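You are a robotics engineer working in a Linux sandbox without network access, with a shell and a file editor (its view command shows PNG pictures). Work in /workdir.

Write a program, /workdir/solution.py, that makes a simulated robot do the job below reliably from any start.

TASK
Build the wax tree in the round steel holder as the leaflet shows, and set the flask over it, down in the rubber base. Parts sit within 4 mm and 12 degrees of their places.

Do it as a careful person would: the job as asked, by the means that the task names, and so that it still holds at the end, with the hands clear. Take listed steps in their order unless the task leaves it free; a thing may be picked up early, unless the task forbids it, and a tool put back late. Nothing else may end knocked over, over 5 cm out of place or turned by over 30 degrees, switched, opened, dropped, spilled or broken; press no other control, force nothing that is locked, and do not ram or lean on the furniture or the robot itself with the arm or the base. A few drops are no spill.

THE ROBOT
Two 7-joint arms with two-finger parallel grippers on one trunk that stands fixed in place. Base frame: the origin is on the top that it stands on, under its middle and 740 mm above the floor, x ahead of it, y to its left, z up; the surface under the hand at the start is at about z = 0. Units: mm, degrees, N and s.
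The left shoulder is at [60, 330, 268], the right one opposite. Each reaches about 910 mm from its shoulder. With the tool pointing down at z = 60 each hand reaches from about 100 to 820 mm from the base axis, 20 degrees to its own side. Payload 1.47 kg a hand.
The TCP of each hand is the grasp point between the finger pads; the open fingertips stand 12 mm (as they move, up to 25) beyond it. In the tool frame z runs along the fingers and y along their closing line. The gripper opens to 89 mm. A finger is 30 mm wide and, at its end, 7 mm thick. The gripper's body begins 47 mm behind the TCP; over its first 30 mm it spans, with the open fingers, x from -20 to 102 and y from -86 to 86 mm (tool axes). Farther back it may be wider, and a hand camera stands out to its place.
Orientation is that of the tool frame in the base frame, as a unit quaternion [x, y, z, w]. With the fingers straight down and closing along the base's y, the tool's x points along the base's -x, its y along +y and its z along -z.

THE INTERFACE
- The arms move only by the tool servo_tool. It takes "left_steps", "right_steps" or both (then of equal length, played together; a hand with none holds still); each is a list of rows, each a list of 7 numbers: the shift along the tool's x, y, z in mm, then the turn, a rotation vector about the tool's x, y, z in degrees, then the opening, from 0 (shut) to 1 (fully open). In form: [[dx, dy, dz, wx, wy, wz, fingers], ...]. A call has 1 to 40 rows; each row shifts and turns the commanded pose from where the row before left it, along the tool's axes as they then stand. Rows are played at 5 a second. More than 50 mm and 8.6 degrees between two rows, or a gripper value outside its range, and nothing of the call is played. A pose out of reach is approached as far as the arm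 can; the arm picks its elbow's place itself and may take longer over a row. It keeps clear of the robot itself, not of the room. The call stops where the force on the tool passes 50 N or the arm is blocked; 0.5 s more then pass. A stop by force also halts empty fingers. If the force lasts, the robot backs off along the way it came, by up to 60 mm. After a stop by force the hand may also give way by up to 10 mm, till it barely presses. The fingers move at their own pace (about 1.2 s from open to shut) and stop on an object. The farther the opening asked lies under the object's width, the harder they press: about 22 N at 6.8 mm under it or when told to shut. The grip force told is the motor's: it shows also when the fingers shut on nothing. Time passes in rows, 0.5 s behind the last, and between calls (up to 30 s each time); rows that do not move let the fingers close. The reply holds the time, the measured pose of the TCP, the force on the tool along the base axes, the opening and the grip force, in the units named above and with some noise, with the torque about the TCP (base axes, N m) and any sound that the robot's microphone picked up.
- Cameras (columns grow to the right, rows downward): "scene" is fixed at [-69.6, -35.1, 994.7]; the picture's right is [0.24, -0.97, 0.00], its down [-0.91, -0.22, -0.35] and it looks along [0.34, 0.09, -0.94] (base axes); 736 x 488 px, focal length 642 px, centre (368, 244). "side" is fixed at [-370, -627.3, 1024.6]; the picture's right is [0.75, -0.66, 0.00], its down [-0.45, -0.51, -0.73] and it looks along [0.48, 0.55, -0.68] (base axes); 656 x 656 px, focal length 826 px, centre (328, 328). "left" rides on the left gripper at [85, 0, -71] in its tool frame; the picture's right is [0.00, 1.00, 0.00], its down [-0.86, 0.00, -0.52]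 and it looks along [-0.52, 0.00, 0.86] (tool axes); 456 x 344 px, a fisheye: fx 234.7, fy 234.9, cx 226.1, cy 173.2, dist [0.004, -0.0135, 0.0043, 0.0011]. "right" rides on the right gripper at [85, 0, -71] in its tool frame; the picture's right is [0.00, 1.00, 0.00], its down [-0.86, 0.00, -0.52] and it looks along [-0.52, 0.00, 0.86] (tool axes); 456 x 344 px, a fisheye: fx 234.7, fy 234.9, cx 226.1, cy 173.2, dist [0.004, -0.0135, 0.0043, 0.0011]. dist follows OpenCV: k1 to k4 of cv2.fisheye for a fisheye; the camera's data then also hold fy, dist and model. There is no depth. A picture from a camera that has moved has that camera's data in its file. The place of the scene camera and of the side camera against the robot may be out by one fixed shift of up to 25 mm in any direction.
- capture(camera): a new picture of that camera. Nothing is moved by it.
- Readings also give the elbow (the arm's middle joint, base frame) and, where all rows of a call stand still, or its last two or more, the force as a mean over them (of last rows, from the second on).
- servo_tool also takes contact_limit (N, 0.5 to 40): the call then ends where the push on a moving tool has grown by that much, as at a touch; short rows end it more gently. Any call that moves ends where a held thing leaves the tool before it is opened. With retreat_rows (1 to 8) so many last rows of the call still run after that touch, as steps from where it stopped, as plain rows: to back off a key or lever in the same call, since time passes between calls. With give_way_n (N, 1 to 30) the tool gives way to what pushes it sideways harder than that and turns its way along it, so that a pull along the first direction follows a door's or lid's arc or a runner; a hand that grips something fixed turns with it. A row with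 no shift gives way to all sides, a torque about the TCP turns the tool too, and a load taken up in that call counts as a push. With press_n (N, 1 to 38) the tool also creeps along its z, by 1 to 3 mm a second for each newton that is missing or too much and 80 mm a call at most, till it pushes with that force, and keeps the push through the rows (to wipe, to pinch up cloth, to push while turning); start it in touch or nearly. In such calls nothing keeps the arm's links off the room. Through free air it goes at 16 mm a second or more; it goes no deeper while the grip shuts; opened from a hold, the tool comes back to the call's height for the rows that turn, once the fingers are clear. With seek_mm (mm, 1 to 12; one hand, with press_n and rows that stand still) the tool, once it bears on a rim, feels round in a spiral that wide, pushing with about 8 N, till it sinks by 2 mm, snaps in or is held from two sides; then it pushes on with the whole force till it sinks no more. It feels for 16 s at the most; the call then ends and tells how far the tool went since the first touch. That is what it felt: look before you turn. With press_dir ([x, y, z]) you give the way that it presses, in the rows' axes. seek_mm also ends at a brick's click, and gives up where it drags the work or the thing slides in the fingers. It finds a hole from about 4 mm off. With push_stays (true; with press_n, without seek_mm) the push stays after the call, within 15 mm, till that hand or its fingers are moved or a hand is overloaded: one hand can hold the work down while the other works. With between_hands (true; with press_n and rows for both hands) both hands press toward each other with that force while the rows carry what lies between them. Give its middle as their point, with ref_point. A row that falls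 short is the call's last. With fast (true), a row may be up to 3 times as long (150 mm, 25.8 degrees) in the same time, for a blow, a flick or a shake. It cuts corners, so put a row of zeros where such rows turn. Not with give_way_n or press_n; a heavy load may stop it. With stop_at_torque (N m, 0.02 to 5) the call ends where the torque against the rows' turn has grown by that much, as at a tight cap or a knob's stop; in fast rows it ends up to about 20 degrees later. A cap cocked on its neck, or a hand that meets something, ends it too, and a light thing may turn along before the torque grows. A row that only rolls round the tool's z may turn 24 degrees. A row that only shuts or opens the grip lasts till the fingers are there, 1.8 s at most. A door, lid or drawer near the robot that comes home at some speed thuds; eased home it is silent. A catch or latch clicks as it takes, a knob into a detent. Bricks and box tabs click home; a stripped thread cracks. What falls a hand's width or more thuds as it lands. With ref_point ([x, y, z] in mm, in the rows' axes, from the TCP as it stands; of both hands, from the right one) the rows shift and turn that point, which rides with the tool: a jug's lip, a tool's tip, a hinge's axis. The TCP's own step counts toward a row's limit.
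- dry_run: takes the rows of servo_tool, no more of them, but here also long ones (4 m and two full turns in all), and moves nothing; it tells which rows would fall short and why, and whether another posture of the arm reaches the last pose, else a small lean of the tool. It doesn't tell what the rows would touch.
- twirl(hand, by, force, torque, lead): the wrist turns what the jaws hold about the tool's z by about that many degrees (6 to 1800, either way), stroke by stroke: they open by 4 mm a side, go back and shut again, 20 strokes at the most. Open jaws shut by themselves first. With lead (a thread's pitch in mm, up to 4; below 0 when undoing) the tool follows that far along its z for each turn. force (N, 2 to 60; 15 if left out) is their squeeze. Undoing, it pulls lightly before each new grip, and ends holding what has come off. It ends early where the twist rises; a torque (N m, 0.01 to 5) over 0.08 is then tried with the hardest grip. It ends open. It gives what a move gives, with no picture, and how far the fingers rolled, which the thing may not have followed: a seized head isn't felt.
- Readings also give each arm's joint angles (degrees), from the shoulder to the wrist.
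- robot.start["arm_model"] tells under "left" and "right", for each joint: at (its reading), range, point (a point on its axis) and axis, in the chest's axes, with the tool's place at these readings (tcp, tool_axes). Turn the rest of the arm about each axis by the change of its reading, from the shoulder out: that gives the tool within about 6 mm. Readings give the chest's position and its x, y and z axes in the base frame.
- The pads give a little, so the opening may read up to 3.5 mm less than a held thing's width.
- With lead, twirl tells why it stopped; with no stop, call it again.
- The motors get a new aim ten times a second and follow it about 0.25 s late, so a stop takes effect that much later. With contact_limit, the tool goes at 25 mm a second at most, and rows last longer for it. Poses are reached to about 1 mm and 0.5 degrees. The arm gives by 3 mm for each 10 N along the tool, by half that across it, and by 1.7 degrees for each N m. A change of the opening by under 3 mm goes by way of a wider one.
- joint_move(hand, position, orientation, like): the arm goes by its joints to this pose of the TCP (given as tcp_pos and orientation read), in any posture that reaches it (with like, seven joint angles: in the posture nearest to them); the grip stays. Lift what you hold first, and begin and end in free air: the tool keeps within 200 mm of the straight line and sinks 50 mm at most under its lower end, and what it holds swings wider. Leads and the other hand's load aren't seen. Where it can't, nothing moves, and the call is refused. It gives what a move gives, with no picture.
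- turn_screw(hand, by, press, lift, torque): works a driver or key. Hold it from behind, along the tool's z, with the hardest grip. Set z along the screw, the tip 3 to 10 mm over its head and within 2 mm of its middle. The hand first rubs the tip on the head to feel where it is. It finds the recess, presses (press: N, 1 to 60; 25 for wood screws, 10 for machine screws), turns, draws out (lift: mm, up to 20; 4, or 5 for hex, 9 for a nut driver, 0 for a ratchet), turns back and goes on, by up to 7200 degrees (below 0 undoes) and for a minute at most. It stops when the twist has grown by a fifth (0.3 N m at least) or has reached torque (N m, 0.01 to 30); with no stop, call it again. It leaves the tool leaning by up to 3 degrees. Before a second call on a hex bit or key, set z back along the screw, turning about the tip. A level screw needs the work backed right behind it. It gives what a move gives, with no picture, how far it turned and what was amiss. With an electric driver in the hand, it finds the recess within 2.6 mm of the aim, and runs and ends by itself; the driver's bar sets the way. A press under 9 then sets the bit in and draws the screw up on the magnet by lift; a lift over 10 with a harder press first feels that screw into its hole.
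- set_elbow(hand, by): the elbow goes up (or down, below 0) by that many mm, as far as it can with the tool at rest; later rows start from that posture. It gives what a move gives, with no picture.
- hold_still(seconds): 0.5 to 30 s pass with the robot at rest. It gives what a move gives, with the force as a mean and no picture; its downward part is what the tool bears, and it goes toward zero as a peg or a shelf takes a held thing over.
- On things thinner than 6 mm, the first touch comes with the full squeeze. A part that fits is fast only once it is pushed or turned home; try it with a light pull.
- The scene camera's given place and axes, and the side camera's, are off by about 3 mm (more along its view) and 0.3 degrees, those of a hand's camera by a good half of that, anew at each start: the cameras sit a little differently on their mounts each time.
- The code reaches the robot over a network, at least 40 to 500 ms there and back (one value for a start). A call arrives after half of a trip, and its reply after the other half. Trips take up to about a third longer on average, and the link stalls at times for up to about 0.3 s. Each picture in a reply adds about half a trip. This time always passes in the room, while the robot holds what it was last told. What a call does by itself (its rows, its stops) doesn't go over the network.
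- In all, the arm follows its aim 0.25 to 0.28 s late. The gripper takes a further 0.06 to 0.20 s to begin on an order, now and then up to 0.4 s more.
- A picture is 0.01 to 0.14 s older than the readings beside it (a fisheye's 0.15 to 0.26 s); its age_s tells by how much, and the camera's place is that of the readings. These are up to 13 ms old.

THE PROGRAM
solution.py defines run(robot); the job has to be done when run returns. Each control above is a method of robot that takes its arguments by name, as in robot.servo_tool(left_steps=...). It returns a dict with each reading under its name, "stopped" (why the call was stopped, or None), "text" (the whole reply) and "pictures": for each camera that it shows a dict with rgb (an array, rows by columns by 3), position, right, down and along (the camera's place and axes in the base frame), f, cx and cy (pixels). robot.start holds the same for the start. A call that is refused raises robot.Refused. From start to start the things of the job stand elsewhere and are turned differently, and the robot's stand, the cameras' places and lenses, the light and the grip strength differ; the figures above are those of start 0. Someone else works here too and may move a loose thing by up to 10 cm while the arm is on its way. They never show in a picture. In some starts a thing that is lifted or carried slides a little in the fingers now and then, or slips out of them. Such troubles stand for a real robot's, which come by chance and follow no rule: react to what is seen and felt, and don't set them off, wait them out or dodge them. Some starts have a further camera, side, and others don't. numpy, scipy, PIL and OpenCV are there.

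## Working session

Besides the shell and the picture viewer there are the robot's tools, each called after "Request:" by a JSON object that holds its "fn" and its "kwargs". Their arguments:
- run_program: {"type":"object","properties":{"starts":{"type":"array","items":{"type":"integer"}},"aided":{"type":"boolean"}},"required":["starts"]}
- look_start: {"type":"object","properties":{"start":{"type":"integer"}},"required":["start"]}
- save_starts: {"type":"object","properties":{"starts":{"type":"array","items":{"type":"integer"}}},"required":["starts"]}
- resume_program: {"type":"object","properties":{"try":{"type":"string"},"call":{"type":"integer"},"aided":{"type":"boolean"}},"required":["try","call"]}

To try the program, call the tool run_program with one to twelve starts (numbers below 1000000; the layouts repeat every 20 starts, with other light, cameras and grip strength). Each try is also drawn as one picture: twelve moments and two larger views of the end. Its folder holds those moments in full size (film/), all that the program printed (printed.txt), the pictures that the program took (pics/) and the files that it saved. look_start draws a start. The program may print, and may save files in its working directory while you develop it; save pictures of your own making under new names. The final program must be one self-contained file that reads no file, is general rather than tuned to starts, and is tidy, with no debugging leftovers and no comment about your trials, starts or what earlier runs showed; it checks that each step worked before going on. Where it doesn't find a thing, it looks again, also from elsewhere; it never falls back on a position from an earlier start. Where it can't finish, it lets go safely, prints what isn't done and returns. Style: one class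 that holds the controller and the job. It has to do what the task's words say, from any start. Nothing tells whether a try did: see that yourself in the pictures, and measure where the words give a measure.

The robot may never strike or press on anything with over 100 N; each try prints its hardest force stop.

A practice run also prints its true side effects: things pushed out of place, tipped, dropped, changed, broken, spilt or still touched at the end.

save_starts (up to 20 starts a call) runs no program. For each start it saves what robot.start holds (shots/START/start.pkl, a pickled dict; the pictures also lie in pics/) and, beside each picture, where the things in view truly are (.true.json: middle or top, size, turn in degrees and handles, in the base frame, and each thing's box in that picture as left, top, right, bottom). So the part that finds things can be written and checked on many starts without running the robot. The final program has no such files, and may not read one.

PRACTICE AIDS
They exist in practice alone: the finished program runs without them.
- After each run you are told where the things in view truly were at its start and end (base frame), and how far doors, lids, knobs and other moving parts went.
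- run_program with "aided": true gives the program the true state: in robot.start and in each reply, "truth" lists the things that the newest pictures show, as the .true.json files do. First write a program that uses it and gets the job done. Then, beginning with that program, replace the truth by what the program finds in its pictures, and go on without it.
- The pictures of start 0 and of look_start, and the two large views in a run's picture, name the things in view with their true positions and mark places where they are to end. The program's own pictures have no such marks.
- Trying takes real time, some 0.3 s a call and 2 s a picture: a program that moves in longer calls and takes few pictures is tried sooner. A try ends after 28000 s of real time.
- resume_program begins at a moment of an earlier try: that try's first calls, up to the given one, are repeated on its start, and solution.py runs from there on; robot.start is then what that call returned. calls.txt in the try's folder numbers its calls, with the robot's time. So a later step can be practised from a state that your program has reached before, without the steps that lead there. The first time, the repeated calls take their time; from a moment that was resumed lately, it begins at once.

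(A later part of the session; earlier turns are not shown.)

```bash
cd /workdir && cat src/6_look.py src/7_plan.py
```

```text
    # ------------------------------------------------------------ looking

    def view(self, hand):
        picture = self.robot.capture(camera=hand)["pictures"][hand]
        screens = [(self.tool(h), hand_boxes(self.opening(h))[:9 if h == hand else None]) for h in HANDS]
        return make_view(picture, hand, self.tool(hand) @ self.mount[hand], screens)

    def look(self, hand):
        self.readings = self.robot.hold_still(seconds=0.5)
        return self.view(hand)

    def aimed(self, hand, point, distance, yaw, tilt, off=20):
        """The tool pose whose camera sees a point at this distance, `off` degrees from the fingers' way."""
        R = tool_axes(yaw, tilt)
        return pose(R, point - R @ (distance * ry(-off) @ Z + self.mount[hand][:3, 3]))

    def viewpoint(self, hand, T):
        """The best posture for a picture and its cost, which is infinite where there is none."""
        if self.hand_gaps(T, hand_boxes(89), self.room).min() > 15:
            for q, cost in zip(*self.postures(hand, T)):
                return q, cost
        return None, np.inf

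    def look_from(self, hand, poses):
        """The views from those of the tool poses that the arm can reach."""
        views = []
        for T in poses:
            q = self.viewpoint(hand, T)[0]
            if q is not None:
                with contextlib.suppress(Setback):
                    self.travel(hand, q)
                    if self.jaws[hand] < 89:
                        self.set_jaws(hand, 89)
                    views.append(self.look(hand))
        return views

    def look_round(self, point, count, distance=180):
        """Views of a point from clearly different sides, by whichever hand gets there more easily."""
        options, views, turned = [], [], self.random.uniform(0, 45)
        for hand, yaw, tilt in itertools.product(HANDS, np.arange(turned, 360, 45), (10, -15)):
            T = self.aimed(hand, point, distance, yaw, tilt)
            cost = self.viewpoint(hand, T)[1] + 40 * self.is_parked(hand) + 40 * (tilt < 0)
            options.append((cost, hand, T))
        for cost, hand, T in sorted(options, key=lambda option: option[0]):
            eye = (T @ self.mount[hand])[:3, 3]
            if cost < np.inf and len(views) < count and all(
                    angle(eye - point, view.camera[:3, 3] - point) > 33 for view in views):
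                views += self.look_from(hand, [T])
        return views

    def overview(self, hand, stations):
        return self.look_from(hand, [self.aimed(hand, np.array(s[:3], float), 0, *s[3:]) for s in stations])

    def find_holder(self):
        views = []
        for hand, stations in itertools.product(("right", "left"), (slice(0, 2), slice(2, 5))):
            views += self.overview(hand, STATIONS[hand][stations])
            self.find_round("holder", views)
            if self.things:
                self.tree["holder"] = holder = self.things[0]
                holder.fixed, self.holder = True, holder.T[:3, 3]
                self.things.append(new_thing("block", pose(p=self.holder + BLOCK_PLACE), fixed=True))
                self.furnish(self.holder)
                return views
        raise Setback("the holder is not to be seen")

    def calibrate(self, views):
        """Corrects the mounts of both cameras from views of the holder and the things near it."""
        holder = self.tree["holder"]
        near = [t for t in self.things if not t.fixed and not t.leans and t.score > 0.7
                and t.kind not in ("flask", "rack") and norm(middle_of(t) - self.holder) < 200]
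        for things, reaches in (([holder], (5, 3, 2)), ([holder, *near], (3, 2, 1.5, 1.5))):
            for hand, change in fit(things, views, [FLAT] * len(things), reaches, HANDS).items():
                self.mount[hand] = self.mount[hand] @ change
        self.holder = holder.T[:3, 3]

    def survey(self):
        """Finds the holder and the parts, and calibrates the hands' cameras on them."""
        self.park("left")
        views = self.find_holder() + self.overview("right", STATIONS["right"][2:])
        views += self.overview("left", STATIONS["left"])
        self.take_stock(views)
        self.floor, close = 60, []
        for hand, side in (("left", -1), ("right", 1)):
            close += self.look_from(hand, [
                self.aimed(hand, self.holder + 5 * Z, 185, side * yaw, tilt, off) for yaw, tilt, off in
                ((-90, -20, 20), (-90, 25, 15), (180, 0, 15), (90, -20, 20), (90, 25, 15))])
        self.calibrate(close)
        self.take_stock(close, self.holder, 130)
        self.search()
        self.find_holes()

    def missing(self):
        held = [load.kind for load in self.load.values() if load]
        return [kind for kind, count in COUNTS.items()
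                if kind != "rack" and len(self.all_of(kind)) + held.count(kind) < count]

    def search(self):
        """Looks for what is missing: where it was last, round the holder, then all over the mat."""
        last = [self.lost[kind] for kind in self.missing() if kind in self.lost]
        spots = [(place, 3, 230) for place in (*last, self.holder + 20 * Z)]
        spots += [(np.array([x, y, 0.0]), 1, 260)
                  for y, x in itertools.product((20, 200, 380, 500, -160, -300), (420, 260, 110))]
        for place, count, distance in spots:
            if self.missing():
                known = list(self.things)
                self.take_stock(self.look_round(place, count, distance), place, 250)
                for thing in [t for t in self.loose() if t.score < 0.85 and all(t is not k for k in known)]:
                    self.examine(thing)

    def examine(self, thing):
        """Finds a thing anew from close by, from several sides."""
        place = middle_of(thing)
        views = self.look_round(place, 3, 150 + SHAPES[thing.kind].size * 2)
        self.forget(thing)
        self.take_stock(views, place, 60)
        for other in self.things:
            if norm(middle_of(other) - place) < 40:
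                other.views = views

    def spots_of(self, holes, view, reach):
        """Where the view shows those of the rack's holes that nothing hides, by their number."""
        view = self.unhidden(view, self.all_of("rack")[0], ())
        clear = ~covered(view, [thing for thing in self.things if thing.kind != "rack"], 6)
        spots = {k: dark_spot(view, hole, reach) for k, hole in enumerate(holes)
                 if in_sight(view, hole + circle(6, 0, n=6)).all()
                 and clear[tuple(project(view, hole).astype(int)[::-1])]}
        return {k: spot for k, spot in spots.items() if spot is not None}

    def find_holes(self):
        """Finds the empty holes of the rack from close by."""
        for rack in self.all_of("rack"):
            views = self.look_round(middle_of(rack), 2, 210)
            self.settle(rack, views)
            found, self.holes = [self.spots_of(apply(rack.T, RACK_HOLES), view, 7) for view in views], []
            for k in range(len(RACK_HOLES)):
                spots = [spots[k] for spots in found if k in spots]
                if spots and np.ptp(spots, axis=0).max() < 2.5:
                    self.holes.append(np.mean(spots, axis=0))
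            rack.fixed = len(self.holes) > 0

    def rack_shift(self, place, view):
        """How far the loose rack has shifted, as the holes close to a place show it."""
        holes = [hole for hole in self.holes if norm((hole - place)[:2]) < 50]
        shifts = [spot - holes[k] for k, spot in self.spots_of(holes, view, 3.5).items()]
        return np.mean(shifts, axis=0) if shifts else 0 * X

    def unhidden(self, view, part, others):
        """The view without what the held part and the higher of the other parts hide of this one."""
        for other in others:
            if other.T[2, 3] > part.T[2, 3] + 1 and other.kind != "runner":
                view = behind(view, other.T, SHAPES[other.kind].boxes)
        for hand, load in self.load.items():
            if load:
                view = behind(view, self.tool(hand) @ load.T, SHAPES[load.kind].boxes)
        return view

    def refit(self, name, *views):
        """Follows a part of the tree that has shifted or turned."""
        part = self.tree[name]
        views = [self.unhidden(view, part, self.tree.values()) for view in views]
        self.follow(name, best_fit(part.kind, turns_of(part), views, SEATED))

    def follow(self, name, T):
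        """Notes a new pose for a part of the tree and the rings on it."""
        change, self.tree[name].T = T @ inv(self.tree[name].T), T
        for seat in SEATS:
            if seat.on == name and seat.radius and seat.name in self.tree:
                self.tree[seat.name].T = change @ self.tree[seat.name].T
        self.survey_room()

    def lean_of(self, name, view):
        """How far a runner is tipped on its pin."""
        trial = new_thing("runner", self.tree[name].T)
        fit([trial], [self.unhidden(view, trial, self.tree.values())], [ROCKING], (5, 4, 3, 2, 1.5))
        return angle(trial.T[:3, 2], Z)

    def confirm(self, seat, views):
        """Whether the views show a part in its seat; if not, it counts as lost."""
        part = self.tree[seat.name]
        if max(likeness(view, part.kind, part.T, 4)[0] for view in views) < 0.6:
            self.give_up(part)
        return seat.name in self.tree

    def gauge(self, hand, views):
        """The held part's pose in the tool frame, from views in that frame; one view keeps its height."""
        load = self.load[hand]
        frame = pose(ry(heading(load.T[[2, 0], 2])))
        starts, slack = turns_of(load), load.hold.slack * np.array([1, 1, 0.01, 1, 1, 1])
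        if len(views) > 1:
            contact, slack = load.hold.contact, load.hold.slack
            starts += [pose(ry(pivot), contact + shift) @ shifted(load.T, -contact) for pivot, shift in
                       itertools.product((0, 12, -12), (0 * X, 4 * X, -4 * X, 4 * Z, -4 * Z))][1:]
        return frame @ best_fit(load.kind, inv(frame) @ starts, [seen_from(v, inv(frame)) for v in views], slack)

    def show(self, hand):
        """Measures the grip with both cameras; a part held by its edges is shown from two sides."""
        load, views = self.load[hand], []
        self.park(OTHER[hand])
        for q in SHOWN[:2 if load.hold.slack == BY_EDGES else 1]:
            self.travel(hand, q)
            self.check_held(hand)
            views += [seen_from(view, inv(self.tool(hand))) for view in (self.look(hand), self.view(OTHER[hand]))]
        load.T, load.unsure = shifted(self.gauge(hand, views), GAUGE_OFFSET), False

    def check_grip(self, hand, view):
        """Makes sure by the hand's own camera that the part has not slid in the fingers."""
        load, eye = self.load[hand], self.mount[hand][:3, 3]
        T = self.gauge(hand, [seen_from(view, inv(self.tool(hand)))])
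        points = np.outer([1, load.hold.slack == BY_EDGES], SHAPES[load.kind].middle)
        slid = max(np.radians(angle(a - eye, b - eye)) * norm(a - eye)
                   for a, b in zip(apply(T, points), apply(load.T, points)))
        self.slid = slid
        if slid > 1.3 and load.kind not in ROUND and load.misses < 1:
            load.unsure, load.misses = True, load.misses + 0.5
            raise Setback(f"the {load.kind} has slid in the fingers")
        if load.hold.slack == BY_SHAFT:
            load.T = T
    # ------------------------------------------------------------ choosing grips

    def place_of(self, seat):
        """Where a part's foot belongs, on its support as that now stands."""
        way = seat.yaw + self.bearing(seat.on) if seat.radius else 0
        return self.tree[seat.on].T[:3, 3] + rz(way) @ [seat.radius, 0, seat.height]

    def yaw_error(self, seat, T):
        return 0 if seat.yaw is None else wrap(heading(T[:, 0]) - seat.yaw, SHAPES[seat.kind].period)

    def seat_goals(self, seat):
        """The poses in which a part may go into its seat. The heart can be turned afterwards."""
        step = {"runner": 72, "flask": 18, "long trunk": 18}.get(seat.kind, 180 if seat.radius else 30)
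        poses = [pose(rz((seat.yaw or 0) + yaw), self.place_of(seat)) for yaw in range(0, 360, step)]
        return [new_goal(T, 90 * (abs(self.yaw_error(seat, T)) > 1), EXACT if seat.radius else FAIR,
                         seat.depth, seat.push, seat, 140 if seat.kind == "flask" else 55) for T in poses]

    def rack_goals(self, thing):
        """Poses well down in the free holes of the rack, where a ring can be gripped anew from above."""
        room, goals = self.room_without(thing), []
        room = cKDTree(room[room[:, 2] > 15.5, :2])
        for hole in self.holes if thing.kind in RINGS else ():
            free = room.query(hole[:2])[0]
            cost = 0.15 * norm(hole - [330, 100, 0]) + 4 * max(0, 28 - free) + max(0, 150 - norm(hole))
            if free > 17:
                goals += [new_goal(pose(rz(yaw), hole - 5.2 * Z), cost, FAIR, 5.2, 5)
                          for yaw in range(0, 360, 30)]
        return goals

    def table_goals(self, thing):
        """Poses on free spots of the mat, from where the thing is easily taken up again."""
        model, room = SHAPES[thing.kind], self.room_without(thing)
        spots = np.stack(np.meshgrid(np.arange(190.0, 500, 15), np.arange(-300.0, 420, 15), [0]), -1)
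        spots = spots.reshape(-1, 3)
        free = cKDTree(room[:, :2]).query(spots[:, :2])[0] - model.size
        cost = 0.2 * norm(spots - [330, 30, 0], axis=1) + 3 * np.maximum(0, 45 - free)
        cost[(free < 15) | (norm(spots - self.holder, axis=1) < 85 + model.size)] = np.inf
        leans = [0] * (thing.kind not in RINGS)
        leans += [LYING[thing.kind], -LYING[thing.kind]] if thing.kind in LYING else []
        goals, known = [], {}
        for _ in range(5):
            k = cost.argmin()
            for lean, yaw in itertools.product(leans, range(0, 360, 30) if cost[k] < np.inf else ()):
                T = self.resting(thing.kind, rz(yaw) @ rx(lean), spots[k])
                extra = self.righting_cost(thing.kind, T, room, known) if lean else 0
                goals.append(new_goal(T, cost[k] + extra + 200 * any(alike(T, A, 30, 25) for A in self.awkward)))
            cost[norm(spots - spots[k], axis=1) < 90] = np.inf
        return goals

    def righting_cost(self, kind, T, room, known):
        """How hard it is to grip a lying part so that it can be set upright."""
        holds = [grasp for grasp in HOLDS[kind] if grasp.grade == FAIR and grasp.cost == 30
                 and grasp.grip[2, 2] < 0 and T[2, :3] @ grasp.grip[2, :3] < 0]
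        ways = [self.access(hand, T @ inv(grasp.grip), grasp.opening, room, 55, known)
                for grasp in holds for hand in HANDS]
        return min((way.cost for way in ways if way), default=500)

    def goal_sets(self, part, seat):
        """Where a part may go, the most useful places first."""
        if part.kind == seat.kind:
            yield self.seat_goals(seat)
        yield self.rack_goals(part)
        yield self.table_goals(part)

    @staticmethod
    def way_out(T):
        """The steepest direction along the pads."""
        way = Z - T[:3, 1] * T[2, 1]
        return way / norm(way)

    def tightness(self, T, opening, room, rise):
        """What the lack of room costs when the hand comes down to T; infinite where it would touch."""
        boxes, way = hand_boxes(opening), self.way_out(T)
        spare = np.where(np.arange(len(boxes)) < 4, 0, 2.5)
        if (self.hand_gaps(T, boxes, room) <= spare).any():
            return np.inf
        gap = min((self.hand_gaps(shifted(T, up * way), boxes, room) - spare).min()
                  for up in (3, *range(15, rise, 20)))
        gap = min(gap, self.hand_gaps(shifted(T, rise * way), hand_boxes(LOOKING), room).min() - 4)
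        return 12 * max(0, 3.5 - gap) ** 2 if gap > 0.3 else np.inf

    def access(self, hand, T, opening, room, rise, known):
        """The postures at and above a tool pose, with their cost; `known` keeps earlier answers."""
        key = (opening, rise, (T.round(2) + 0).tobytes())
        if key not in known:
            known[key] = self.tightness(T, opening, room, rise)
        if (hand, key) not in known:
            known[hand, key] = None
            found = zip(*self.postures(hand, T)) if known[key] < np.inf else ()
            for q, cost in itertools.islice(found, 0, 20, 4):
                above = self.posture_near(hand, shifted(T, rise * self.way_out(T)), q)
                gap = 0 if above is None else self.arm_gaps(hand, above, PARKED)[0]
                if gap > 0:
                    cost += 2 * max(0, 20 - gap) + sum(30 * alike(F, T, 30, 181) + 100 * alike(F, T, 12, 15)
                                                       for by, F in self.failed if by == hand)
                    known[hand, key] = SimpleNamespace(at=q, above=above, rise=rise, cost=cost + known[key] + 80 * (rise < 55))
                    break
        return known[hand, key]

    def best_goal(self, hand, grasp, grip, goals, known):
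        """The cheapest goal for a part that is held so, as (cost, goal, access), or None.

        At a socket the camera should be over the runner.
        """
        best = None
        for goal in sorted(goals, key=lambda goal: goal.cost):
            T = goal.T @ inv(grip)
            cost = goal.cost + 150 * (T[:3, 0] @ goal.outward > 0)
            if T[2, 2] < -0.35 and grasp.grade >= goal.grade and (best is None or cost + 50 < best[0]):
                way = self.access(hand, T, grasp.opening, self.room, goal.rise, known)
                if way and (best is None or cost + way.cost < best[0]):
                    best = cost + way.cost, goal, way
        return best

    def plan(self, thing, goals):
        """The cheapest hand and hold that bring a thing to one of the goals, or None."""
        best, lowest, room, tried, known = None, np.inf, self.room_without(thing), {}, {}
        least = min(goal.cost for goal in goals) + 35
        for grasp, hand in itertools.product(sorted(HOLDS[thing.kind], key=lambda grasp: grasp.cost), HANDS):
            T = thing.T @ inv(grasp.grip)
            if T[2, 2] > -0.35 or abs(T[2, 1]) > 0.6 or grasp.cost + 35 + least > lowest or all(
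                    grasp.grade < goal.grade or goal.T[2, :3] @ grasp.grip[2, :3] > -0.35 for goal in goals):
                continue
            way = self.access(hand, T, grasp.opening, room, 55, tried)
            if not way and grasp.grade == ROUGH:
                way = self.access(hand, T, grasp.opening, room, 35, tried)
            if way and grasp.cost + way.cost + least < lowest:
                placing = self.best_goal(hand, grasp, grasp.grip, goals, known)
                if placing and grasp.cost + way.cost + placing[0] < lowest:
                    lowest = grasp.cost + way.cost + placing[0]
                    best = SimpleNamespace(thing=thing, hand=hand, hold=grasp, way=way, goal=placing[1], cost=lowest)
        return best

    def plan_turn(self, part, goal):
        """The cheapest hand and hold that turn a part in its seat without a change of posture, or None."""
        room, known, moves = self.room_without(part), {}, []
        for grasp, hand in itertools.product(HOLDS[part.kind], HANDS):
            start, end = part.T @ inv(grasp.grip), goal @ inv(grasp.grip)
            way = start[2, 2] < -0.99 and self.access(hand, start, grasp.opening, room, 55, known)
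            if way:
                roll = wrap(heading(part.T[:, 0]) - heading(goal[:, 0])) * MIRROR[hand][1, 1]
                q = self.posture_near(hand, end, way.at + roll * np.eye(7)[6])
                if q is not None and abs(q[6]) < 165:
                    cost = way.cost + 40 * self.is_parked(hand) + 0.3 * abs(q[6])
                    moves.append(SimpleNamespace(thing=part, hand=hand, hold=grasp, way=way, cost=cost))
        return min(moves, key=lambda move: move.cost, default=None)
```

```bash
cd /workdir && cat src/8_handle.py src/9_job.py; cat dev_head.py; cat mk.py; cat lg.py; cat job.py; cat data.py
```

```text
    # ------------------------------------------------------------ handling

    def check_reach(self, hand, T):
        """Asks the robot whether it would follow a straight move."""
        reply = self.robot.dry_run(**{hand + "_steps": self.rows(hand, self.aim[hand], T, 10)})
        if "fall short" in reply["text"]:
            self.failed.append((hand, T))
            raise Setback(f"the {hand} arm cannot reach down there")

    def rise(self, hand, by=55):
        T = self.aim[hand]
        self.slide(hand, shifted(T, by * self.way_out(T)), step=10)

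    def close_on(self, move):
        """Comes down on a thing from above it, and grips it."""
        hand, thing, grasp = move.hand, move.thing, move.hold
        T = thing.T @ inv(grasp.grip)
        way = self.way_out(T)
        if self.tightness(T, grasp.opening, self.room_without(thing), move.way.rise) == np.inf:
            raise Setback(f"there is no room to grip the {thing.kind}")
        self.check_reach(hand, T)
        self.set_jaws(hand, grasp.opening, still=0)
        touched = self.steer(hand, shifted(T, 20 * way), grasp.contact) or self.slide(
            hand, shifted(self.aim[hand], (T[2, 3] - self.tool(hand)[2, 3]) * way), step=3, contact_limit=3)
        if self.tool(hand)[2, 3] - T[2, 3] < 2:
            if touched:
                self.rise(hand, 0.5)
            self.set_jaws(hand, 0)
            if abs(self.opening(hand) - grasp.width) < 2:
                off = inv(self.tool(hand)) @ thing.T - grasp.grip
                return shifted(grasp.grip, off[:3, 3] * [1, 0, 1])
        self.failed.append((hand, T))
        thing.views = []
        self.withdraw(hand, grasp, move.way.rise)
        raise Setback(f"the {thing.kind} was not gripped")

    def hover(self, move):
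        """Brings the empty hand over a thing, and looks."""
        if self.jaws[move.hand] != LOOKING:
            self.set_jaws(move.hand, LOOKING, still=0)
        self.travel(move.hand, move.way.above, [move.way.at])
        return self.look(move.hand)

    def withdraw(self, hand, grasp, by=55):
        self.set_jaws(hand, grasp.opening)
        self.rise(hand, by)
        self.set_jaws(hand, LOOKING, still=0)

    def pick(self, move):
        hand, thing = move.hand, move.thing
        before, view = thing.T, self.hover(move)
        self.take_stock([view], middle_of(thing), 130)
        if not self.sightings(thing, [view]):
            self.failed.append((hand, thing.T @ inv(move.hold.grip)))
            raise Setback(f"the {thing.kind} is hidden from the hand")
        if all(thing is not t for t in self.things) or not alike(before, thing.T, 8, 15) or (
                thing.leans and not thing.views):
            raise Setback(f"the {thing.kind} has moved")
        load = new_thing(thing.kind, self.close_on(move))
        load.hold, load.width, load.misses = move.hold, self.opening(hand), 0
        load.unsure = move.goal.depth > 0 and move.hold.slack != BY_SHAFT and thing.kind != "flask"
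        self.load[hand] = load
        self.awkward += [thing.T] * (move.goal.depth == 0)
        self.forget(thing)
        self.survey_room()
        self.rise(hand, move.way.rise)
        self.check_held(hand)

    def check_held(self, hand):
        if self.opening(hand) < max(0.4 * self.load[hand].width, 1):
            raise Setback(f"the {self.load[hand].kind} slipped out")

    def foot(self, hand):
        return (self.tool(hand) @ self.load[hand].T)[:3, 3]

    def let_go(self, hand):
        load = self.load[hand]
        thing = new_thing(load.kind, self.tool(hand) @ load.T)
        self.load[hand] = None
        self.things.append(thing)
        self.withdraw(hand, load.hold)
        return thing

    def deliver(self, hand, seat):
        """Takes the held part to its seat or, where that cannot be, to the rack or a free spot."""
        load = self.load[hand]
        hopeful = seat and load.misses < 4
        if hopeful and load.unsure:
            self.show(hand)
        for goals in self.goal_sets(load, seat) if hopeful else [self.table_goals(load)]:
            best = self.best_goal(hand, load.hold, load.T, goals, {})
            if best:
                _, goal, way = best
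                self.travel(hand, way.above, [way.at])
                self.check_held(hand)
                return self.insert(hand, goal) if goal.depth else self.set_down(hand, goal)
        raise Setback(f"there is no place for the {load.kind}")

    def set_down(self, hand, goal):
        T = shifted(goal.T @ inv(self.load[hand].T), -3 * Z)
        self.check_reach(hand, T)
        if not self.slide(hand, shifted(T, 15 * Z), step=10, contact_limit=3):
            self.slide(hand, T, step=2, contact_limit=2.5)
        self.check_held(hand)
        self.leave_loose(hand, goal)

    def leave_loose(self, hand, goal):
        thing = self.let_go(hand)
        thing.T = self.resting(thing.kind, goal.T[:3, :3], middle_of(thing))
        self.take_stock([self.look(hand)], middle_of(thing), 60)

    def insert(self, hand, goal):
        """Puts the held part into a hole of the rack or into its seat, and lets go."""
        load, seat, view = self.load[hand], goal.seat, self.look(hand)
        self.check_grip(hand, view)
        if not seat:
            goal.T = shifted(goal.T, self.rack_shift(goal.T[:3, 3], view))
        elif load.kind not in ROUND:
            self.refit(seat.on, view)
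            goal.T = pose(goal.T[:3, :3], self.place_of(seat))
        self.check_reach(hand, goal.T @ inv(load.T))
        if not (self.socket_in(hand, goal) if seat and seat.radius else self.press_in(hand, goal)):
            load.misses, load.unsure = load.misses + 1, load.kind not in ROUND
            self.holes = [hole for hole in self.holes if norm((hole - goal.T[:3, 3])[:2]) > 5]
            self.rise(hand, goal.rise)
            raise Setback(f"the {load.kind} did not go in")
        if not seat:
            return self.leave_loose(hand, goal)
        self.tree[seat.name] = part = self.let_go(hand)
        part.fixed, part.T = True, pose(rz(heading(part.T[:, 0])), self.place_of(seat))
        self.inspect(hand, seat)

    def press_in(self, hand, goal):
        """Feels for the mouth of a firm hole and pushes the part home; tells whether it got there."""
        load = self.load[hand]
        T, foot = goal.T @ inv(load.T), load.T[:3, 3]
        for probe in PROBES:
            self.steer(hand, shifted(T, probe + (goal.depth + 2.5) * Z), foot)
            left = self.foot(hand)[2] - goal.T[2, 3]
            for k, force in enumerate(np.minimum((3, 5, 8, 25, 25), goal.push)):
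                self.slide(hand, shifted(self.aim[hand], -(left + 0.5 + 0.3 * force) * Z),
                           step=0.2 * force, contact_limit=float(force))
                self.check_held(hand)
                left = self.foot(hand)[2] - goal.T[2, 3]
                if left < 1 or (left > goal.depth - 0.7 and (k > 0 or not goal.seat)):
                    break
            if left < 2 or left > goal.depth + 3:
                return left < 2
            self.slide(hand, shifted(self.aim[hand], (goal.depth + 2.5 - left) * Z), step=3)
        return False

    def socket_in(self, hand, goal):
        """Lowers a ring into its socket, and turns the runner to its bearing with it.

        The runner is too light to be felt: a stem that lands on the rim tips it instead. On the
        outer rim that brings the hole under the stem, so the aim is a little outside the middle.
        """
        load, seat = self.load[hand], goal.seat
        T, foot, runner = goal.T @ inv(load.T), load.T[:3, 3], self.tree[seat.on]
        for outside in (0.7, 1.5, 0):
            if self.steer(hand, shifted(T, outside * goal.outward + (seat.depth + 1.5) * Z), foot):
                return False
            self.slide(hand, shifted(self.aim[hand], (goal.T[2, 3] + 3 - self.foot(hand)[2]) * Z), step=1)
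            if self.lean_of(seat.on, self.look(hand)) < 4.5:
                break
            self.slide(hand, shifted(self.aim[hand], (seat.depth - 1) * Z), step=1)
        else:
            return False
        self.follow(seat.on, pose(rz(heading(runner.T[:, 0]) - self.bearing(seat.on)), runner.T[:3, 3]))
        self.slide(hand, shifted(self.aim[hand], self.place_of(seat) + 0.5 * Z - self.foot(hand)), step=1)
        self.check_held(hand)
        return True

    def bearing(self, name):
        """How far a runner is turned from where the leaflet shows it."""
        return wrap(heading(self.tree[name].T[:, 0]) - 180, 72)

    def inspect(self, hand, seat):
        """Checks that the part stands in its seat, after the hand has left it."""
        view = self.look(hand)
        self.refit(seat.on if seat.radius else seat.name, view)
        if not self.confirm(seat, [view]):
            raise Setback(f"the {seat.name} is not in its place")

    def is_askew(self, seat):
        off = abs(self.yaw_error(seat, self.tree[seat.name].T))
        if seat.radius:
            return off > 6 or (seat.name.endswith("5") and abs(self.bearing(seat.on)) > 2.5)
        return off > (10 if seat.kind == "runner" else 5)

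    def square_up(self, seat):
        """Turns a part in its seat; a ring takes its runner along to the right bearing."""
        part = self.tree[seat.name]
        support = self.tree[seat.on]
        R = rz(heading(part.T[:, 0]) - self.yaw_error(seat, part.T))
        place = support.T[:3, 3] + rz(seat.yaw) @ [seat.radius, 0, seat.height]
        move = self.plan_turn(part, pose(R, place))
        if move is None:
            raise Setback(f"the {seat.name} cannot be turned")
        hand = move.hand
        self.refit(seat.on if seat.radius else seat.name, self.hover(move))
        grip = self.close_on(move)
        self.slide(hand, shifted(pose(R, place) @ inv(grip), 0.3 * Z), step=2, contact_limit=8)
        turned = self.tool(hand) @ grip
        self.withdraw(hand, move.hold)
        if seat.radius:
            self.follow(seat.on, pose(rz(heading(support.T[:, 0]) - self.bearing(seat.on)), support.T[:3, 3]))
        part.T = pose(rz(heading(turned[:, 0])), self.place_of(seat))
        self.inspect(hand, seat)

    # ------------------------------------------------------------ the job

    def loose(self, kind=None):
        return [t for t in self.things if not t.fixed and t.kind != "rack" and kind in (None, t.kind)]

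    def strays(self, seat):
        """What lies in the holder or close against it, and has to go before the base comes."""
        return [t for t in self.loose() if seat.kind == "base" and t.kind not in ROUND
                and norm((skin_of(t) - self.holder)[:, :2], axis=1).min() < (72 if t.T[2, 2] < 0.7 else 62)]

    def choose(self, parts, seat):
        """The move that brings one of the parts furthest towards the seat, or None."""
        parts = sorted(parts, key=lambda part: norm(middle_of(part) - self.holder))
        for sets in itertools.zip_longest(*(self.goal_sets(part, seat) for part in parts), fillvalue=[]):
            moves = []
            for part, goals in zip(parts, sets):
                if goals and not any(move.cost < 170 for move in moves):
                    moves += filter(None, [self.plan(part, goals)])
            if moves:
                return min(moves, key=lambda move: move.cost)
        return None

    def fetch(self, seat):
        """Picks up a part for the seat, or one that first has to be put elsewhere."""
        strays = self.strays(seat)
        parts = strays or self.loose(seat.kind)
        if not parts:
            self.search()
            if not self.loose(seat.kind):
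                raise Setback(f"no {seat.kind} is to be seen")
            return
        for part in parts:
            if part.leans and not part.views:
                self.examine(part)
                return
        if not self.holes and seat.radius:
            self.find_holes()
        move = self.choose(parts, seat)
        if move is None:
            self.examine(parts[self.random.integers(len(parts))])
            raise Setback(f"there is no way to grip the {parts[0].kind}")
        self.pick(move)

    def advance(self, seat):
        """Takes the next step towards filling a seat; tells whether it is filled."""
        holding = [hand for hand in HANDS if self.load[hand]]
        if holding:
            self.deliver(holding[0], seat)
        elif seat.name not in self.tree:
            self.fetch(seat)
        elif self.is_askew(seat):
            self.square_up(seat)
        else:
            return True
        return False

    def recover(self):
        """After a setback: notes what has slipped out, and looks for it."""
        self.readings = self.robot.hold_still(seconds=0.5)
        for hand in HANDS:
            if self.load[hand] and self.opening(hand) < max(0.4 * self.load[hand].width, 1):
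                self.lost[self.load[hand].kind] = self.foot(hand) * [1, 1, 0]
                self.load[hand] = None
                self.rise(hand, 40)
                self.search()

    def fill(self, seat):
        trouble = "it would not stay in place"
        for _ in range(32):
            try:
                if self.advance(seat):
                    return
            except Setback as setback:
                trouble = setback
                self.recover()
        raise Setback(trouble)

    def review(self, stage):
        """Checks the top parts of a stage from several sides; tells whether all are as they should be."""
        seats = [seat for seat in stage if seat.radius or seat.kind in ("heart", "flask")]
        views = self.look_round(self.place_of(seats[0]) * Z + self.holder + 20 * Z, 3, 170 + 90 * (len(seats) < 2))
        if not views:
            return True
        self.refit(seats[0].on if seats[0].radius else seats[0].name, *views)
        for seat in seats:
            if self.confirm(seat, views) and seat.yaw is not None:
                part = self.tree[seat.name]
                T = best_fit(part.kind, [part.T], views, ROCKING)
                part.T = pose(rz(heading(T[:, 0])), part.T[:3, 3])
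        return all(seat.name in self.tree and not self.is_askew(seat) for seat in seats)

    def build(self, stage):
        for checked in (False, False, True):
            for seat in stage:
                self.fill(seat)
            if checked or self.review(stage):
                return

    def empty(self, hand):
        """Puts down what the hand still holds: on a free spot, or else where it is."""
        for _ in range(3):
            with contextlib.suppress(Setback):
                if self.load[hand]:
                    self.deliver(hand, None)
        if self.load[hand]:
            self.slide(hand, shifted(self.aim[hand], -self.foot(hand)[2] * Z), step=10, contact_limit=2)
            self.let_go(hand)

    def work(self):
        try:
            self.survey()
            for stage in STAGES:
                self.build(stage)
        except Setback as setback:
            print(f"Stopped: {setback}. Not done:", ", ".join(s.name for s in SEATS if s.name not in self.tree))
        for hand in HANDS:
            self.empty(hand)
        for hand in HANDS:
            with contextlib.suppress(Setback):
                self.park(hand)


def run(robot):
    WaxTreeJob(robot).work()

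import pickle,builtins,traceback,base64,time as _time,copy as _copy
np.set_printoptions(precision=1,suppress=True,linewidth=220)
_log=open('log.txt','w')
def log(*a): builtins.print(*a,file=_log,flush=True)
class Tap:
    """development only: logs every call and keeps the pictures with the truth"""
    def __init__(s,r): s._r=r;s.Refused=r.Refused;s.start=r.start;s.n=0;s.t=0;s.truth=None;s.extra=None
    def __getattr__(s,name):
        def call(**kw):
            try: o=getattr(s._r,name)(**kw)
            except s.Refused as e: log('   !REFUSED',name,e);raise
            s.n+=1;s.t=o.get('time_s',s.t)
            if name=='capture':
                t=o.get('truth');s.truth=t['things'] if isinstance(t,dict) else t
                pickle.dump(dict(o,truth=s.truth,extra=s.extra() if s.extra else None),open('cap%04d.pkl'%s.n,'wb'))
                log('   #%d capture'%s.n,kw['camera'])
            elif name=='dry_run':
                if 'short' in o['text']: log('   !dry',o['text'][:300])
            elif name!='hold_still':
                h=kw.get('hand') or ('left' if 'left_steps' in kw else 'right')
                snd=[l for l in o['text'].split('\n') if 'sound' in l or 'heard' in l or 'short' in l]
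                st=o['stopped'] or '';st='TOUCH' if 'as much as was asked' in st else st[:160]
                log('   #%d %.0fs %s %s'%(s.n,s.t,name[:5],h[0]),np.array(o[h+'_tcp_pos']),'F',np.array(o[h+'_wrist_force']),'w',o[h+'_gripper_width'],(str(np.array(o[h+'_joint angles']).round().astype(int))+(' !DEV like %s'%np.array(kw['like']).round().astype(int) if abs(np.array(kw['like'])-o[h+'_joint angles']).max()>15 else '')) if name[0]=='j' else 'L%s'%kw.get('contact_limit',''),st,snd or '')
            return o
        return call
def _bare(t):
    return None if t is None else SimpleNamespace(**{**vars(t),'views':[]})
def _state(j):
    th=[_bare(t) for t in j.things];ix={id(t):k for k,t in enumerate(j.things)}
    return dict(things=th,tree={n:th[ix[id(t)]] for n,t in j.tree.items() if id(t) in ix},load={h:_bare(l) for h,l in j.load.items()},aim=j.aim,jaws=j.jaws,mount=j.mount,holder=j.holder,floor=j.floor,holes=j.holes,trail={h:t[-4:] for h,t in j.trail.items()},failed=j.failed,lost=j.lost,awkward=j.awkward,readings={k:v for k,v in j.readings.items() if k not in('pictures','truth')})
def _d(t): return '%s%s y%.0f t%.0f s%.2f%s'%(t.kind,middle_of(t).round(1),heading(t.T[:,0]),angle(t.T[:3,2],Z),t.score,'L'*t.leans)
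def _hook(name,before=None,after=None):
    f=getattr(WaxTreeJob,name)
    def g(j,*a,**k):
        c=before(j,*a) if before else None
        r=f(j,*a,**k)
        if after: after(j,r,c,*a)
        return r
    setattr(WaxTreeJob,name,g)
_adv=WaxTreeJob.advance
def _advance(j,seat):
    pickle.dump(_state(j),open('state%04d.pkl'%j.robot.n,'wb'))
    try: return _adv(j,seat)
    except Setback as e: log('SETBACK #%d'%j.robot.n,seat.name,e);raise
WaxTreeJob.advance=_advance
_hook('fill',lambda j,s:(s.name not in j.tree) and log('== %s #%d %.0fs'%(s.name,j.robot.n,j.robot.t)))
_hook('survey',None,lambda j,r,c:log('SURVEY missing',j.missing(),'\n  '+'\n  '.join(_d(t) for t in j.things)))
_hook('calibrate',lambda j,v:dict(j.mount),lambda j,r,c,v:log('CALIB',[(h,(inv(c[h])@j.mount[h])[:3,3].round(2),turn_vector((inv(c[h])@j.mount[h])[:3,:3]).round(2)) for h in HANDS],j.holder))
_hook('pick',lambda j,m:log('PICK #%d'%j.robot.n,m.hand,_d(m.thing),'tilt %.0f cost %.0f'%(angle((m.thing.T@inv(m.hold.grip))[:3,2],-Z),m.way.cost),'hold',m.hold.cost,'seat' if m.goal.seat else 'rack' if m.goal.depth else 'aside'),lambda j,r,c,m:log(' got w %.1f (%.1f)'%(j.load[m.hand].width,m.hold.width),_d(m.thing)))
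def _g(j,r,c,h,v):
    l=j.load[h];log(' GAUGE #%d'%j.robot.n,len(v),l.kind,'agree %.2f'%agreement(v,new_thing(l.kind,r)),'dfoot',(r-l.T)[:3,3].round(1),'drot',turn_vector(r[:3,:3]@l.T[:3,:3].T).round(1))
_hook('gauge',None,_g)
_hook('check_grip',None,lambda j,r,c,h,v:log(' slid %.2f'%j.slid))
_hook('lean_of',None,lambda j,r,c,n,v:log(' LEAN #%d %.1f'%(j.robot.n,r)))
_hook('find_holes',None,lambda j,r,c:log('HOLES',*[apply(inv(j.all_of('rack')[0].T),h)[:2].round(1) for h in j.holes]))
_hook('refit',lambda j,n,*v:j.tree[n].T,lambda j,r,c,n,*v:log(' REFIT #%d'%j.robot.n,n,(j.tree[n].T-c)[:2,3].round(1),'yaw %.1f -> %.1f'%(heading(c[:,0]),heading(j.tree[n].T[:,0])),'agree %.2f'%agreement([j.unhidden(u,j.tree[n],j.tree.values()) for u in v],j.tree[n])))
def _i(j,h,g): j._goal=g;log(' INSERT #%d'%j.robot.n,g.seat.name if g.seat else 'rack',h,'yaw %.0f'%heading(g.T[:,0]),'lean %.0f'%angle(j.tool(h)[:3,2],-Z))
_hook('insert',_i)
_hook('set_down',lambda j,h,g:setattr(j,'_goal',g))
_hook('let_go',lambda j,h:log(' LETGO foot',j.foot(h),'off',(j.foot(h)-j._goal.T[:3,3]).round(1)))
_hook('square_up',lambda j,s:log(' TURN #%d'%j.robot.n,s.name,'%.1f'%j.yaw_error(s,j.tree[s.name].T)))
_hook('search',lambda j,*p:j.missing() and log('SEARCH #%d'%j.robot.n,j.missing(),*p),lambda j,r,c,*p:j.missing() and log(' still missing',j.missing()))
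_hook('examine',lambda j,t:log('EXAMINE #%d'%j.robot.n,_d(t)),lambda j,r,c,t:log('  ->',[_d(u) for u in j.things if norm(middle_of(u)-middle_of(t))<30]))
_hook('rack_shift',None,lambda j,r,c,*a:log(' RACKSHIFT',r))
_hook('confirm',lambda j,s,V:log(' CONFIRM #%d'%j.robot.n,s.name,['%.2f'%likeness(v,s.kind,j.tree[s.name].T,4)[0] for v in V]))
_hook('review',None,lambda j,r,c,st:log('REVIEW #%d'%j.robot.n,r,[(s.name,round(j.yaw_error(s,j.tree[s.name].T))) for s in st if s.name in j.tree and s.yaw is not None]))
def _ts(j,r,c,*a):
    now={id(t) for t in j.things};was={id(t) for t in c}
    if len(was)>2:
        for t in c:
            if id(t) not in now: log(' -lost #%d'%j.robot.n,_d(t))
        for t in j.things:
            if id(t) not in was: log(' +new #%d'%j.robot.n,_d(t))
_hook('take_stock',lambda j,*a:list(j.things),_ts)
STATE=None;UNTIL=None
def run(robot):
    r=Tap(robot)
    if STATE:
        n,st=STATE;st=pickle.loads(base64.b64decode(st));r.n=n
        r.start=dict(st['readings'],pictures={h:dict(right=X,down=Y,along=Z,position=0*X) for h in HANDS})
    j=WaxTreeJob(r);r.extra=lambda:_state(j)
    if STATE:
        vars(j).update(st);j.furnish(j.holder);j.survey=lambda:None
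    if UNTIL:
        global STAGES
        full=[len(g) for g in STAGES];STAGES=[g for g in ([x for x in g if any(x is y for y in SEATS[:UNTIL])] for g in STAGES) if g]
        rv=j.review;j.review=lambda st:len(st)!=full[[g[0] is st[0] for g in STAGES].index(True)] or rv(st)
    try: j.work()
    except Exception: log('CRASH',traceback.format_exc());builtins.print('CRASH')
    log('END %.0fs #%d'%(r.t,r.n),'cpu %.0f'%_time.process_time())
import sys,glob,base64,os
a=sys.argv[1:]
s=''.join(open(f).read() for f in sorted(glob.glob('/workdir/src/*.py')))
if a[:1]!=['final']:
    s+=open('/workdir/dev_head.py').read()
    for x in a:
        if x.endswith('.pkl'): s+='STATE=(%d,%r)\n'%(int(x[-8:-4]),base64.b64encode(open(x,'rb').read()))
        elif x.isdigit(): s+='UNTIL=%s\n'%x
        elif x.endswith('.py'): s+=open(x).read()
open('/workdir/solution.py','w').write(s);compile(s,'solution.py','exec');print(len(s.split('\n')),'lines')
import sys,re
# lg.py RUN [pattern] [lo hi]: summary of a run's log
run=sys.argv[1];pat=sys.argv[2] if len(sys.argv)>2 and sys.argv[2] else r"^==|SETBACK|CRASH|Error|END|SEARCH|EXAMINE|TURN|-lost|\+new|!dry|missing \['|REVIEW.*False|stopped"
lo,hi=(int(sys.argv[3]),int(sys.argv[4])) if len(sys.argv)>4 else (0,99999)
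h='';prev=None;n=0;cur=0
for l in open('/workdir/runs/%s/log.txt'%run):
    m=re.search(r'#(\d+)',l)
    if m: cur=int(m[1])
    if not lo<=cur<=hi or not re.search(pat,l): continue
    l=re.sub(r'stopped \([a-z]* hand\): ','',l.rstrip());l=re.sub(r'; the commanded.*','',l);l=re.sub(r'  +',' ',l)
    if l.startswith('=='): h+=' '+l[3:].split(' #')[0].replace(' ','');continue
    if h: print('=='+h);h=''
    k=re.sub(r'#\d+','',l)
    if k==prev: n+=1;continue
    if n: print('   (x%d)'%(n+1))
    n=0;prev=k;print(l[:220])
if n: print('   (x%d)'%(n+1))
if h: print('=='+h)
import glob,pickle,sys,time as _t
exec(open('/workdir/data.py').read())
exec(''.join(open(f).read() for f in sorted(glob.glob('/workdir/src/[4-9]_*.py'))))
def job(st):
    if isinstance(st,str): st=pickle.load(open(st,'rb'))
    if not isinstance(st,dict): st=vars(st)
    j=WaxTreeJob.__new__(WaxTreeJob);j.lost={};j.awkward=[];vars(j).update(st);j.random=np.random.default_rng(0);j.trail={h:[] for h in HANDS};j.furnish(j.holder);return j
import glob,pickle,sys,time as _t
exec(''.join(open(f).read() for f in sorted(glob.glob('/workdir/src/[123]_*.py'))))
np.set_printoptions(precision=2,suppress=True,linewidth=200)
CAM=pose(ry(-31.3)@rz(90),[85,0,-71])
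KIND={'rubber sprue base':'base','short wax trunk':'short trunk','long wax trunk':'long trunk','wax runner':'runner','green signet pattern':'signet','blue band pattern':'band','purple heart pattern':'heart'}
def folder(s): return glob.glob('/workdir/runs/00[89]_start%d'%s)[0]
def load_views(s):
    V=[];TT=[]
    for f in sorted(glob.glob(folder(s)+'/cap*.pkl')):
        o=pickle.load(open(f,'rb'))
        for t in o['truth'] or []:
            if not any(u['name']==t['name'] and np.linalg.norm(np.subtract(u['centre'],t['centre']))<3 for u in TT): TT.append(t)
        for h,p in o['pictures'].items():
            if h in HANDS:
                v=make_view(p,h,given_camera(p),[]);e=o.get('extra');v.tool=pose(Rotation.from_quat(e[h+'_orientation']).as_matrix(),e[h+'_tcp_pos']) if e else v.camera@inv(CAM);v.camera=v.tool@CAM if e else v.camera;v.screens=[(v.tool,hand_boxes(89)[:9])];v.rgb=p['rgb'];V.append(v)
    return V,TT
def true_pose(t):
    k=KIND[t['name']];c=np.array(t['centre'],float);y=t['yaw'];S=SHAPES[k]
    R=rz(y-90) if k=='runner' else rz(y)
    if k=='signet': R=R@rx(t['tilt'])
    P=S.points@R.T;lo,hi=P.min(0),P.max(0)
    if k=='runner':
        P=S.points@rz(-90).T;return k,pose(R,c-rz(y)@((P.min(0)+P.max(0))/2))
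    return k,pose(R,c-R@((S.points.min(0)+S.points.max(0))/2))
def crop(v,P,mm=30,out=260,img=None):
    P=np.array(P,float);e=v.camera[:3,3];w=P-e;d=norm(w);w/=d
    r=v.camera[:3,0];r=r-w*(r@w);r/=norm(r);dn=np.cross(w,r)
    g=(np.arange(out)-out/2+.5)*2*mm/out
    uv=project(v,P+g[None,:,None]*r+g[:,None,None]*dn).astype(np.float32)
    im=cv2.remap(v.rgb[...,::-1].copy() if img is None else img,uv[...,0],uv[...,1],cv2.INTER_CUBIC)
    im=np.clip((im/255.)**.75*255,0,255).astype(np.uint8)
    def pr(Q):
        Q=np.asarray(Q,float)-e;s=d/(Q@w);return np.stack([(Q@r)*s,(Q@dn)*s],-1)*out/2/mm+out/2-.5
    return np.ascontiguousarray(im),pr
def drawn(v,items,out=260,mm=None,at=None):
    S=SHAPES[items[0][0]];im,pr=crop(v,apply(items[0][1],S.middle) if at is None else at,mm or S.size*1.15,out)
    for k,T in items:
        P=outline(v,SHAPES[k],T)[0]
        for u in pr(apply(T,P)): cv2.circle(im,tuple(int(a) for a in np.round(u)),1,(0,255,255),-1)
    return im
def sheet(ims,n=6,name='/workdir/v/l.png'):
    ims=list(ims)
    while len(ims)%n: ims.append(ims[0]*0)
    cv2.imwrite(name,np.vstack([np.hstack(ims[i:i+n]) for i in range(0,len(ims),n)]))
def label(im,t): cv2.putText(im,t,(3,13),0,.45,(255,255,255),1,cv2.LINE_AA);return im
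exec(open('/workdir/src/2b_holds.py').read())
def cap(run,n):
    o=pickle.load(open('/workdir/runs/%s/cap%04d.pkl'%(run,n),'rb'));e=o['extra'];r=e['readings'];(h,p),=o['pictures'].items()
    tool={k:pose(Rotation.from_quat(r[k+'_orientation']).as_matrix(),r[k+'_tcp_pos']) for k in HANDS}
    v=make_view(p,h,tool[h]@e['mount'][h],[(tool[k],hand_boxes(r[k+'_gripper_width'])[:9 if k==h else None]) for k in HANDS]);v.rgb=p['rgb'];v.tool=tool;v.state=SimpleNamespace(**e);v.truth=o['truth'];v.n=n
    return v
```

```bash
cd /workdir && cp -r src src_c6 && grep -h REFUSED runs/019_start*/log.txt | sed 's/[0-9.-]\+/N/g' | sort | uniq -c | sort -rn | cut -c1-420 | head -20; for s in 0 2 3 4 5 6 7 8 9 10 11 12; do echo $s $(grep -c REFUSED runs/019_start$s/log.txt) $(grep END runs/019_start$s/log.txt); done
```

```text
    155    !REFUSED joint_move it found no way there; nothing moved
0 3 END 1464s #885 cpu 126
2 4 END 1657s #917 cpu 103
3 36 END 700s #424 cpu 138
4 0 END 621s #295 cpu 244
5 50 END 565s #245 cpu 203
6 1 END 1785s #1175 cpu 215
7 6 END 1262s #937 cpu 105
8 11 END 1475s #1001 cpu 179
9 2 END 1275s #827 cpu 119
10 3 END 1193s #792 cpu 121
11 39 END 1211s #823 cpu 206
12 0 END 471s #127 cpu 286
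```

```bash
cd /workdir && python lg.py 019_start3 . | grep -n -m1 -B25 -A25 SETBACK | cut -c1-250; head -c 1500 runs/019_start3/calls.txt; ls runs/019_start3 | grep -v -E '^cap|^state'
```

```text
64- heart[441.7 -30.8 22. ] y25 t0 s0.95
65- band[303.5 217.1 32.8] y2 t0 s0.93
66- band[305.5 175.9 32.8] y3 t0 s0.91
67- band[308. 94.3 32.8] y6 t0 s0.85
68- band[307.4 136. 32.8] y3 t0 s0.91
69- band[309.5 54.8 32.8] y5 t0 s0.94
70- signet[ 246.2 -239.2 4.2] y140 t85 s0.94
71- signet[200.2 170.1 4.2] y-23 t85 s0.91
72- signet[382. 288.1 4.2] y126 t85 s0.95
73- signet[182.2 -58.6 4.2] y9 t85 s0.96
74- signet[140.2 252.1 4.2] y-21 t85 s0.94
75-== rubberbase
76-PICK #74 right base[ 398.3 -287.9 10. ] y-1 t0 s0.92 tilt 0 cost 32 hold 0 seat
77- #75 109s servo r [338.9 -84. 117.6] F [-0.6 0.5 -0.6] w 50.1 L
78- #76 111s joint r [ 398.5 -288.6 87.7] F [-0.3 -1.1 0. ] w 50.1 [ 43 -12 -38 154 -13 37 168]
79- #78 capture right
80- #80 114s servo r [ 398.4 -287.8 87.3] F [0.1 0.3 1.2] w 25.9 L
81- #81 116s servo r [ 395.7 -285.3 51.2] F [ 0.5 -0.1 -0.1] w 25.9 L4
82- #82 117s servo r [ 397.1 -284.2 51.5] F [-0.4 0.7 0.8] w 25.9 L
83- #83 118s servo r [ 398. -284.8 52.3] F [-0.9 0.3 -0.1] w 25.9 L
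84- #84 120s servo r [ 397.9 -285.2 31.5] F [ 0. -0.6 0.3] w 25.9 L3
85- #85 122s servo r [ 397.8 -286.4 31.7] F [ 0.1 -0.3 -0.4] w 0.0 L
86- #86 123s servo r [ 397.7 -286.4 31.7] F [ 0.4 -0.7 -0.3] w 26.4 L
87- #87 125s servo r [ 397.6 -286. 87.4] F [ 0.2 -0.3 -0.5] w 26.4 L
88- #88 127s servo r [ 397.7 -286. 87.3] F [0.1 0.6 0. ] w 49.9 L
89:SETBACK #88 rubber base the base was not gripped
90-PICK #89 right base[ 397.6 -285.2 10. ] y-2 t0 s0.98 tilt 0 cost 48 hold 0 seat
91- #90 130s joint r [ 397.8 -284.9 87. ] F [0.2 0.1 1.3] w 49.9 [ 25 -10 -18 154 -5 36 133]
92- #92 capture right
93- -lost #92 base[ 399.4 -284.4 10. ] y-1 t0 s0.60
94- +new #92 base[ 483.5 -331.5 10. ] y0 t0 s0.97
95-SETBACK #92 rubber base the base has moved
96-PICK #93 right base[ 483.5 -331.5 10. ] y0 t0 s0.97 tilt 0 cost 34 hold 0 seat
97- #94 134s joint r [ 435.2 -300.8 122.1] F [-0.1 -0.2 -0.2] w 49.9 [ 38 -8 -35 143 -3 46 157]
98- #95 136s joint r [ 483.1 -331.4 87.8] F [-0.9 0.1 -0.1] w 49.9 [ 55 8 -55 137 10 39 172]
99- #97 capture right
100- #99 139s servo r [ 483.7 -331.4 86.8] F [ 0.1 -0.6 -0.1] w 26.0 L
101- #100 141s servo r [ 481.5 -330.7 52.7] F [-0.2 -0.7 0.3] w 26.0 L4
102- #101 142s servo r [ 482.3 -330.5 52.8] F [-0.3 -0.8 -0.5] w 26.0 L
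103- #102 143s servo r [ 483.5 -331. 52.5] F [ 0.6 0. -0.6] w 26.0 L
104- #103 145s servo r [ 483.4 -331.4 31.6] F [0.3 0.3 0.4] w 26.0 L3
105- #104 146s servo r [ 483.6 -331.4 32.7] F [-1. -0.1 1.7] w 15.5 L
106- #105 148s servo r [ 483.8 -331.2 87.3] F [ 0.8 -0.2 -0.9] w 15.5 L
107- got w 15.5 (16.0) base[ 483.2 -331.2 10. ] y-0 t0 s0.97
108- !REFUSED joint_move it found no way there; nothing moved
109- #106 150s joint r [ 427.1 -169. 132.2] F [-0.9 -0.5 -1. ] w 15.5 [ 65 -5 -42 137 0 48 172]
110- #107 151s joint r [336.7 -69.6 197.2] F [-0.5 1. -0.7] w 15.5 [ 72 -17 -27 138 -9 58 171]
111- #108 152s joint r [337.4 -69.2 92. ] F [ 0. 1.2 -0.3] w 15.5 [ 78 -4 -35 146 -4 38 166]
112- INSERT #108 rubber base right yaw 60 lean 0
113- #110 capture right
114- GAUGE #110 1 base agree 0.86 dfoot [-0.2 0.1 0. ] drot [-0.2 0.6 -1.2]
1 3.6 s joint_move
2 8.5 s joint_move
3 9.6 s servo_tool
4 10.8 s hold_still
5 10.9 s capture
6 12.3 s joint_move
7 13.5 s hold_still
8 13.7 s capture
9 15.6 s joint_move
10 16.7 s hold_still
11 16.9 s capture
12 18.8 s joint_move
13 19.9 s hold_still
14 20.1 s capture
15 21.8 s joint_move
16 23.0 s hold_still
17 23.1 s capture
18 25.2 s joint_move
19 26.4 s hold_still
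20 26.6 s capture
21 28.2 s joint_move
22 29.4 s hold_still
23 29.6 s capture
24 31.2 s joint_move
25 32.4 s hold_still
26 32.5 s capture
27 34.0 s joint_move
28 35.2 s hold_still
29 35.3 s capture
30 36.9 s joint_move
31 38.1 s hold_still
32 38.2 s capture
33 40.0 s joint_move
34 41.1 s hold_still
35 41.3 s capture
36 50.8 s joint_move
37 52.0 s hold_still
38 52.1 s capture
39 54.6 s joint_move
40 56.7 s joint_move
41 59.6 s joint_move
42 60.8 s hold_still
43 61.0 s capture
44 63.8 s joint_move
45 64.9 s hold_still
46 65.1 s capture
47 67.8 s joint_move
48 69.0 s hold_still
49 69.1 s capture
50 71.2 s joint_move
51 72.3 s hold_still
52 72.5 s capture
53 76.0 s joint_move
54 78.4 s joint_move
55 79.5 s hold_still
56 79.7 s capture
57 82.1 s joint_move
58 83.3 s hold_still
59 83.5 s capture
60 85.9 s joint_move
61 87.1 s hold_still
62 87.3 s capture
63 90.3 s joint_move
64 91.5 s hold_still
65 91.7 s capture
66 93.7 s joint_move
67 94.8 s hold_still
68 95.0 s capture
69 101.3 s joint_move
70 102.5 s hold_still
71 102.6 s capture
72 105.3 s joint_move
73 106.4 s hold_still
74 106.8 s capture
75 109.0 s servo_toolcalls.txt
film
film.png
log.txt
pics
printed.txt
solution.pyTraceback (most recent call last):
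  File "/workdir/lg.py", line 16, in <module>
    n=0;prev=k;print(l[:220])
               ~~~~~^^^^^^^^^
BrokenPipeError: [Errno 32] Broken pipe
```

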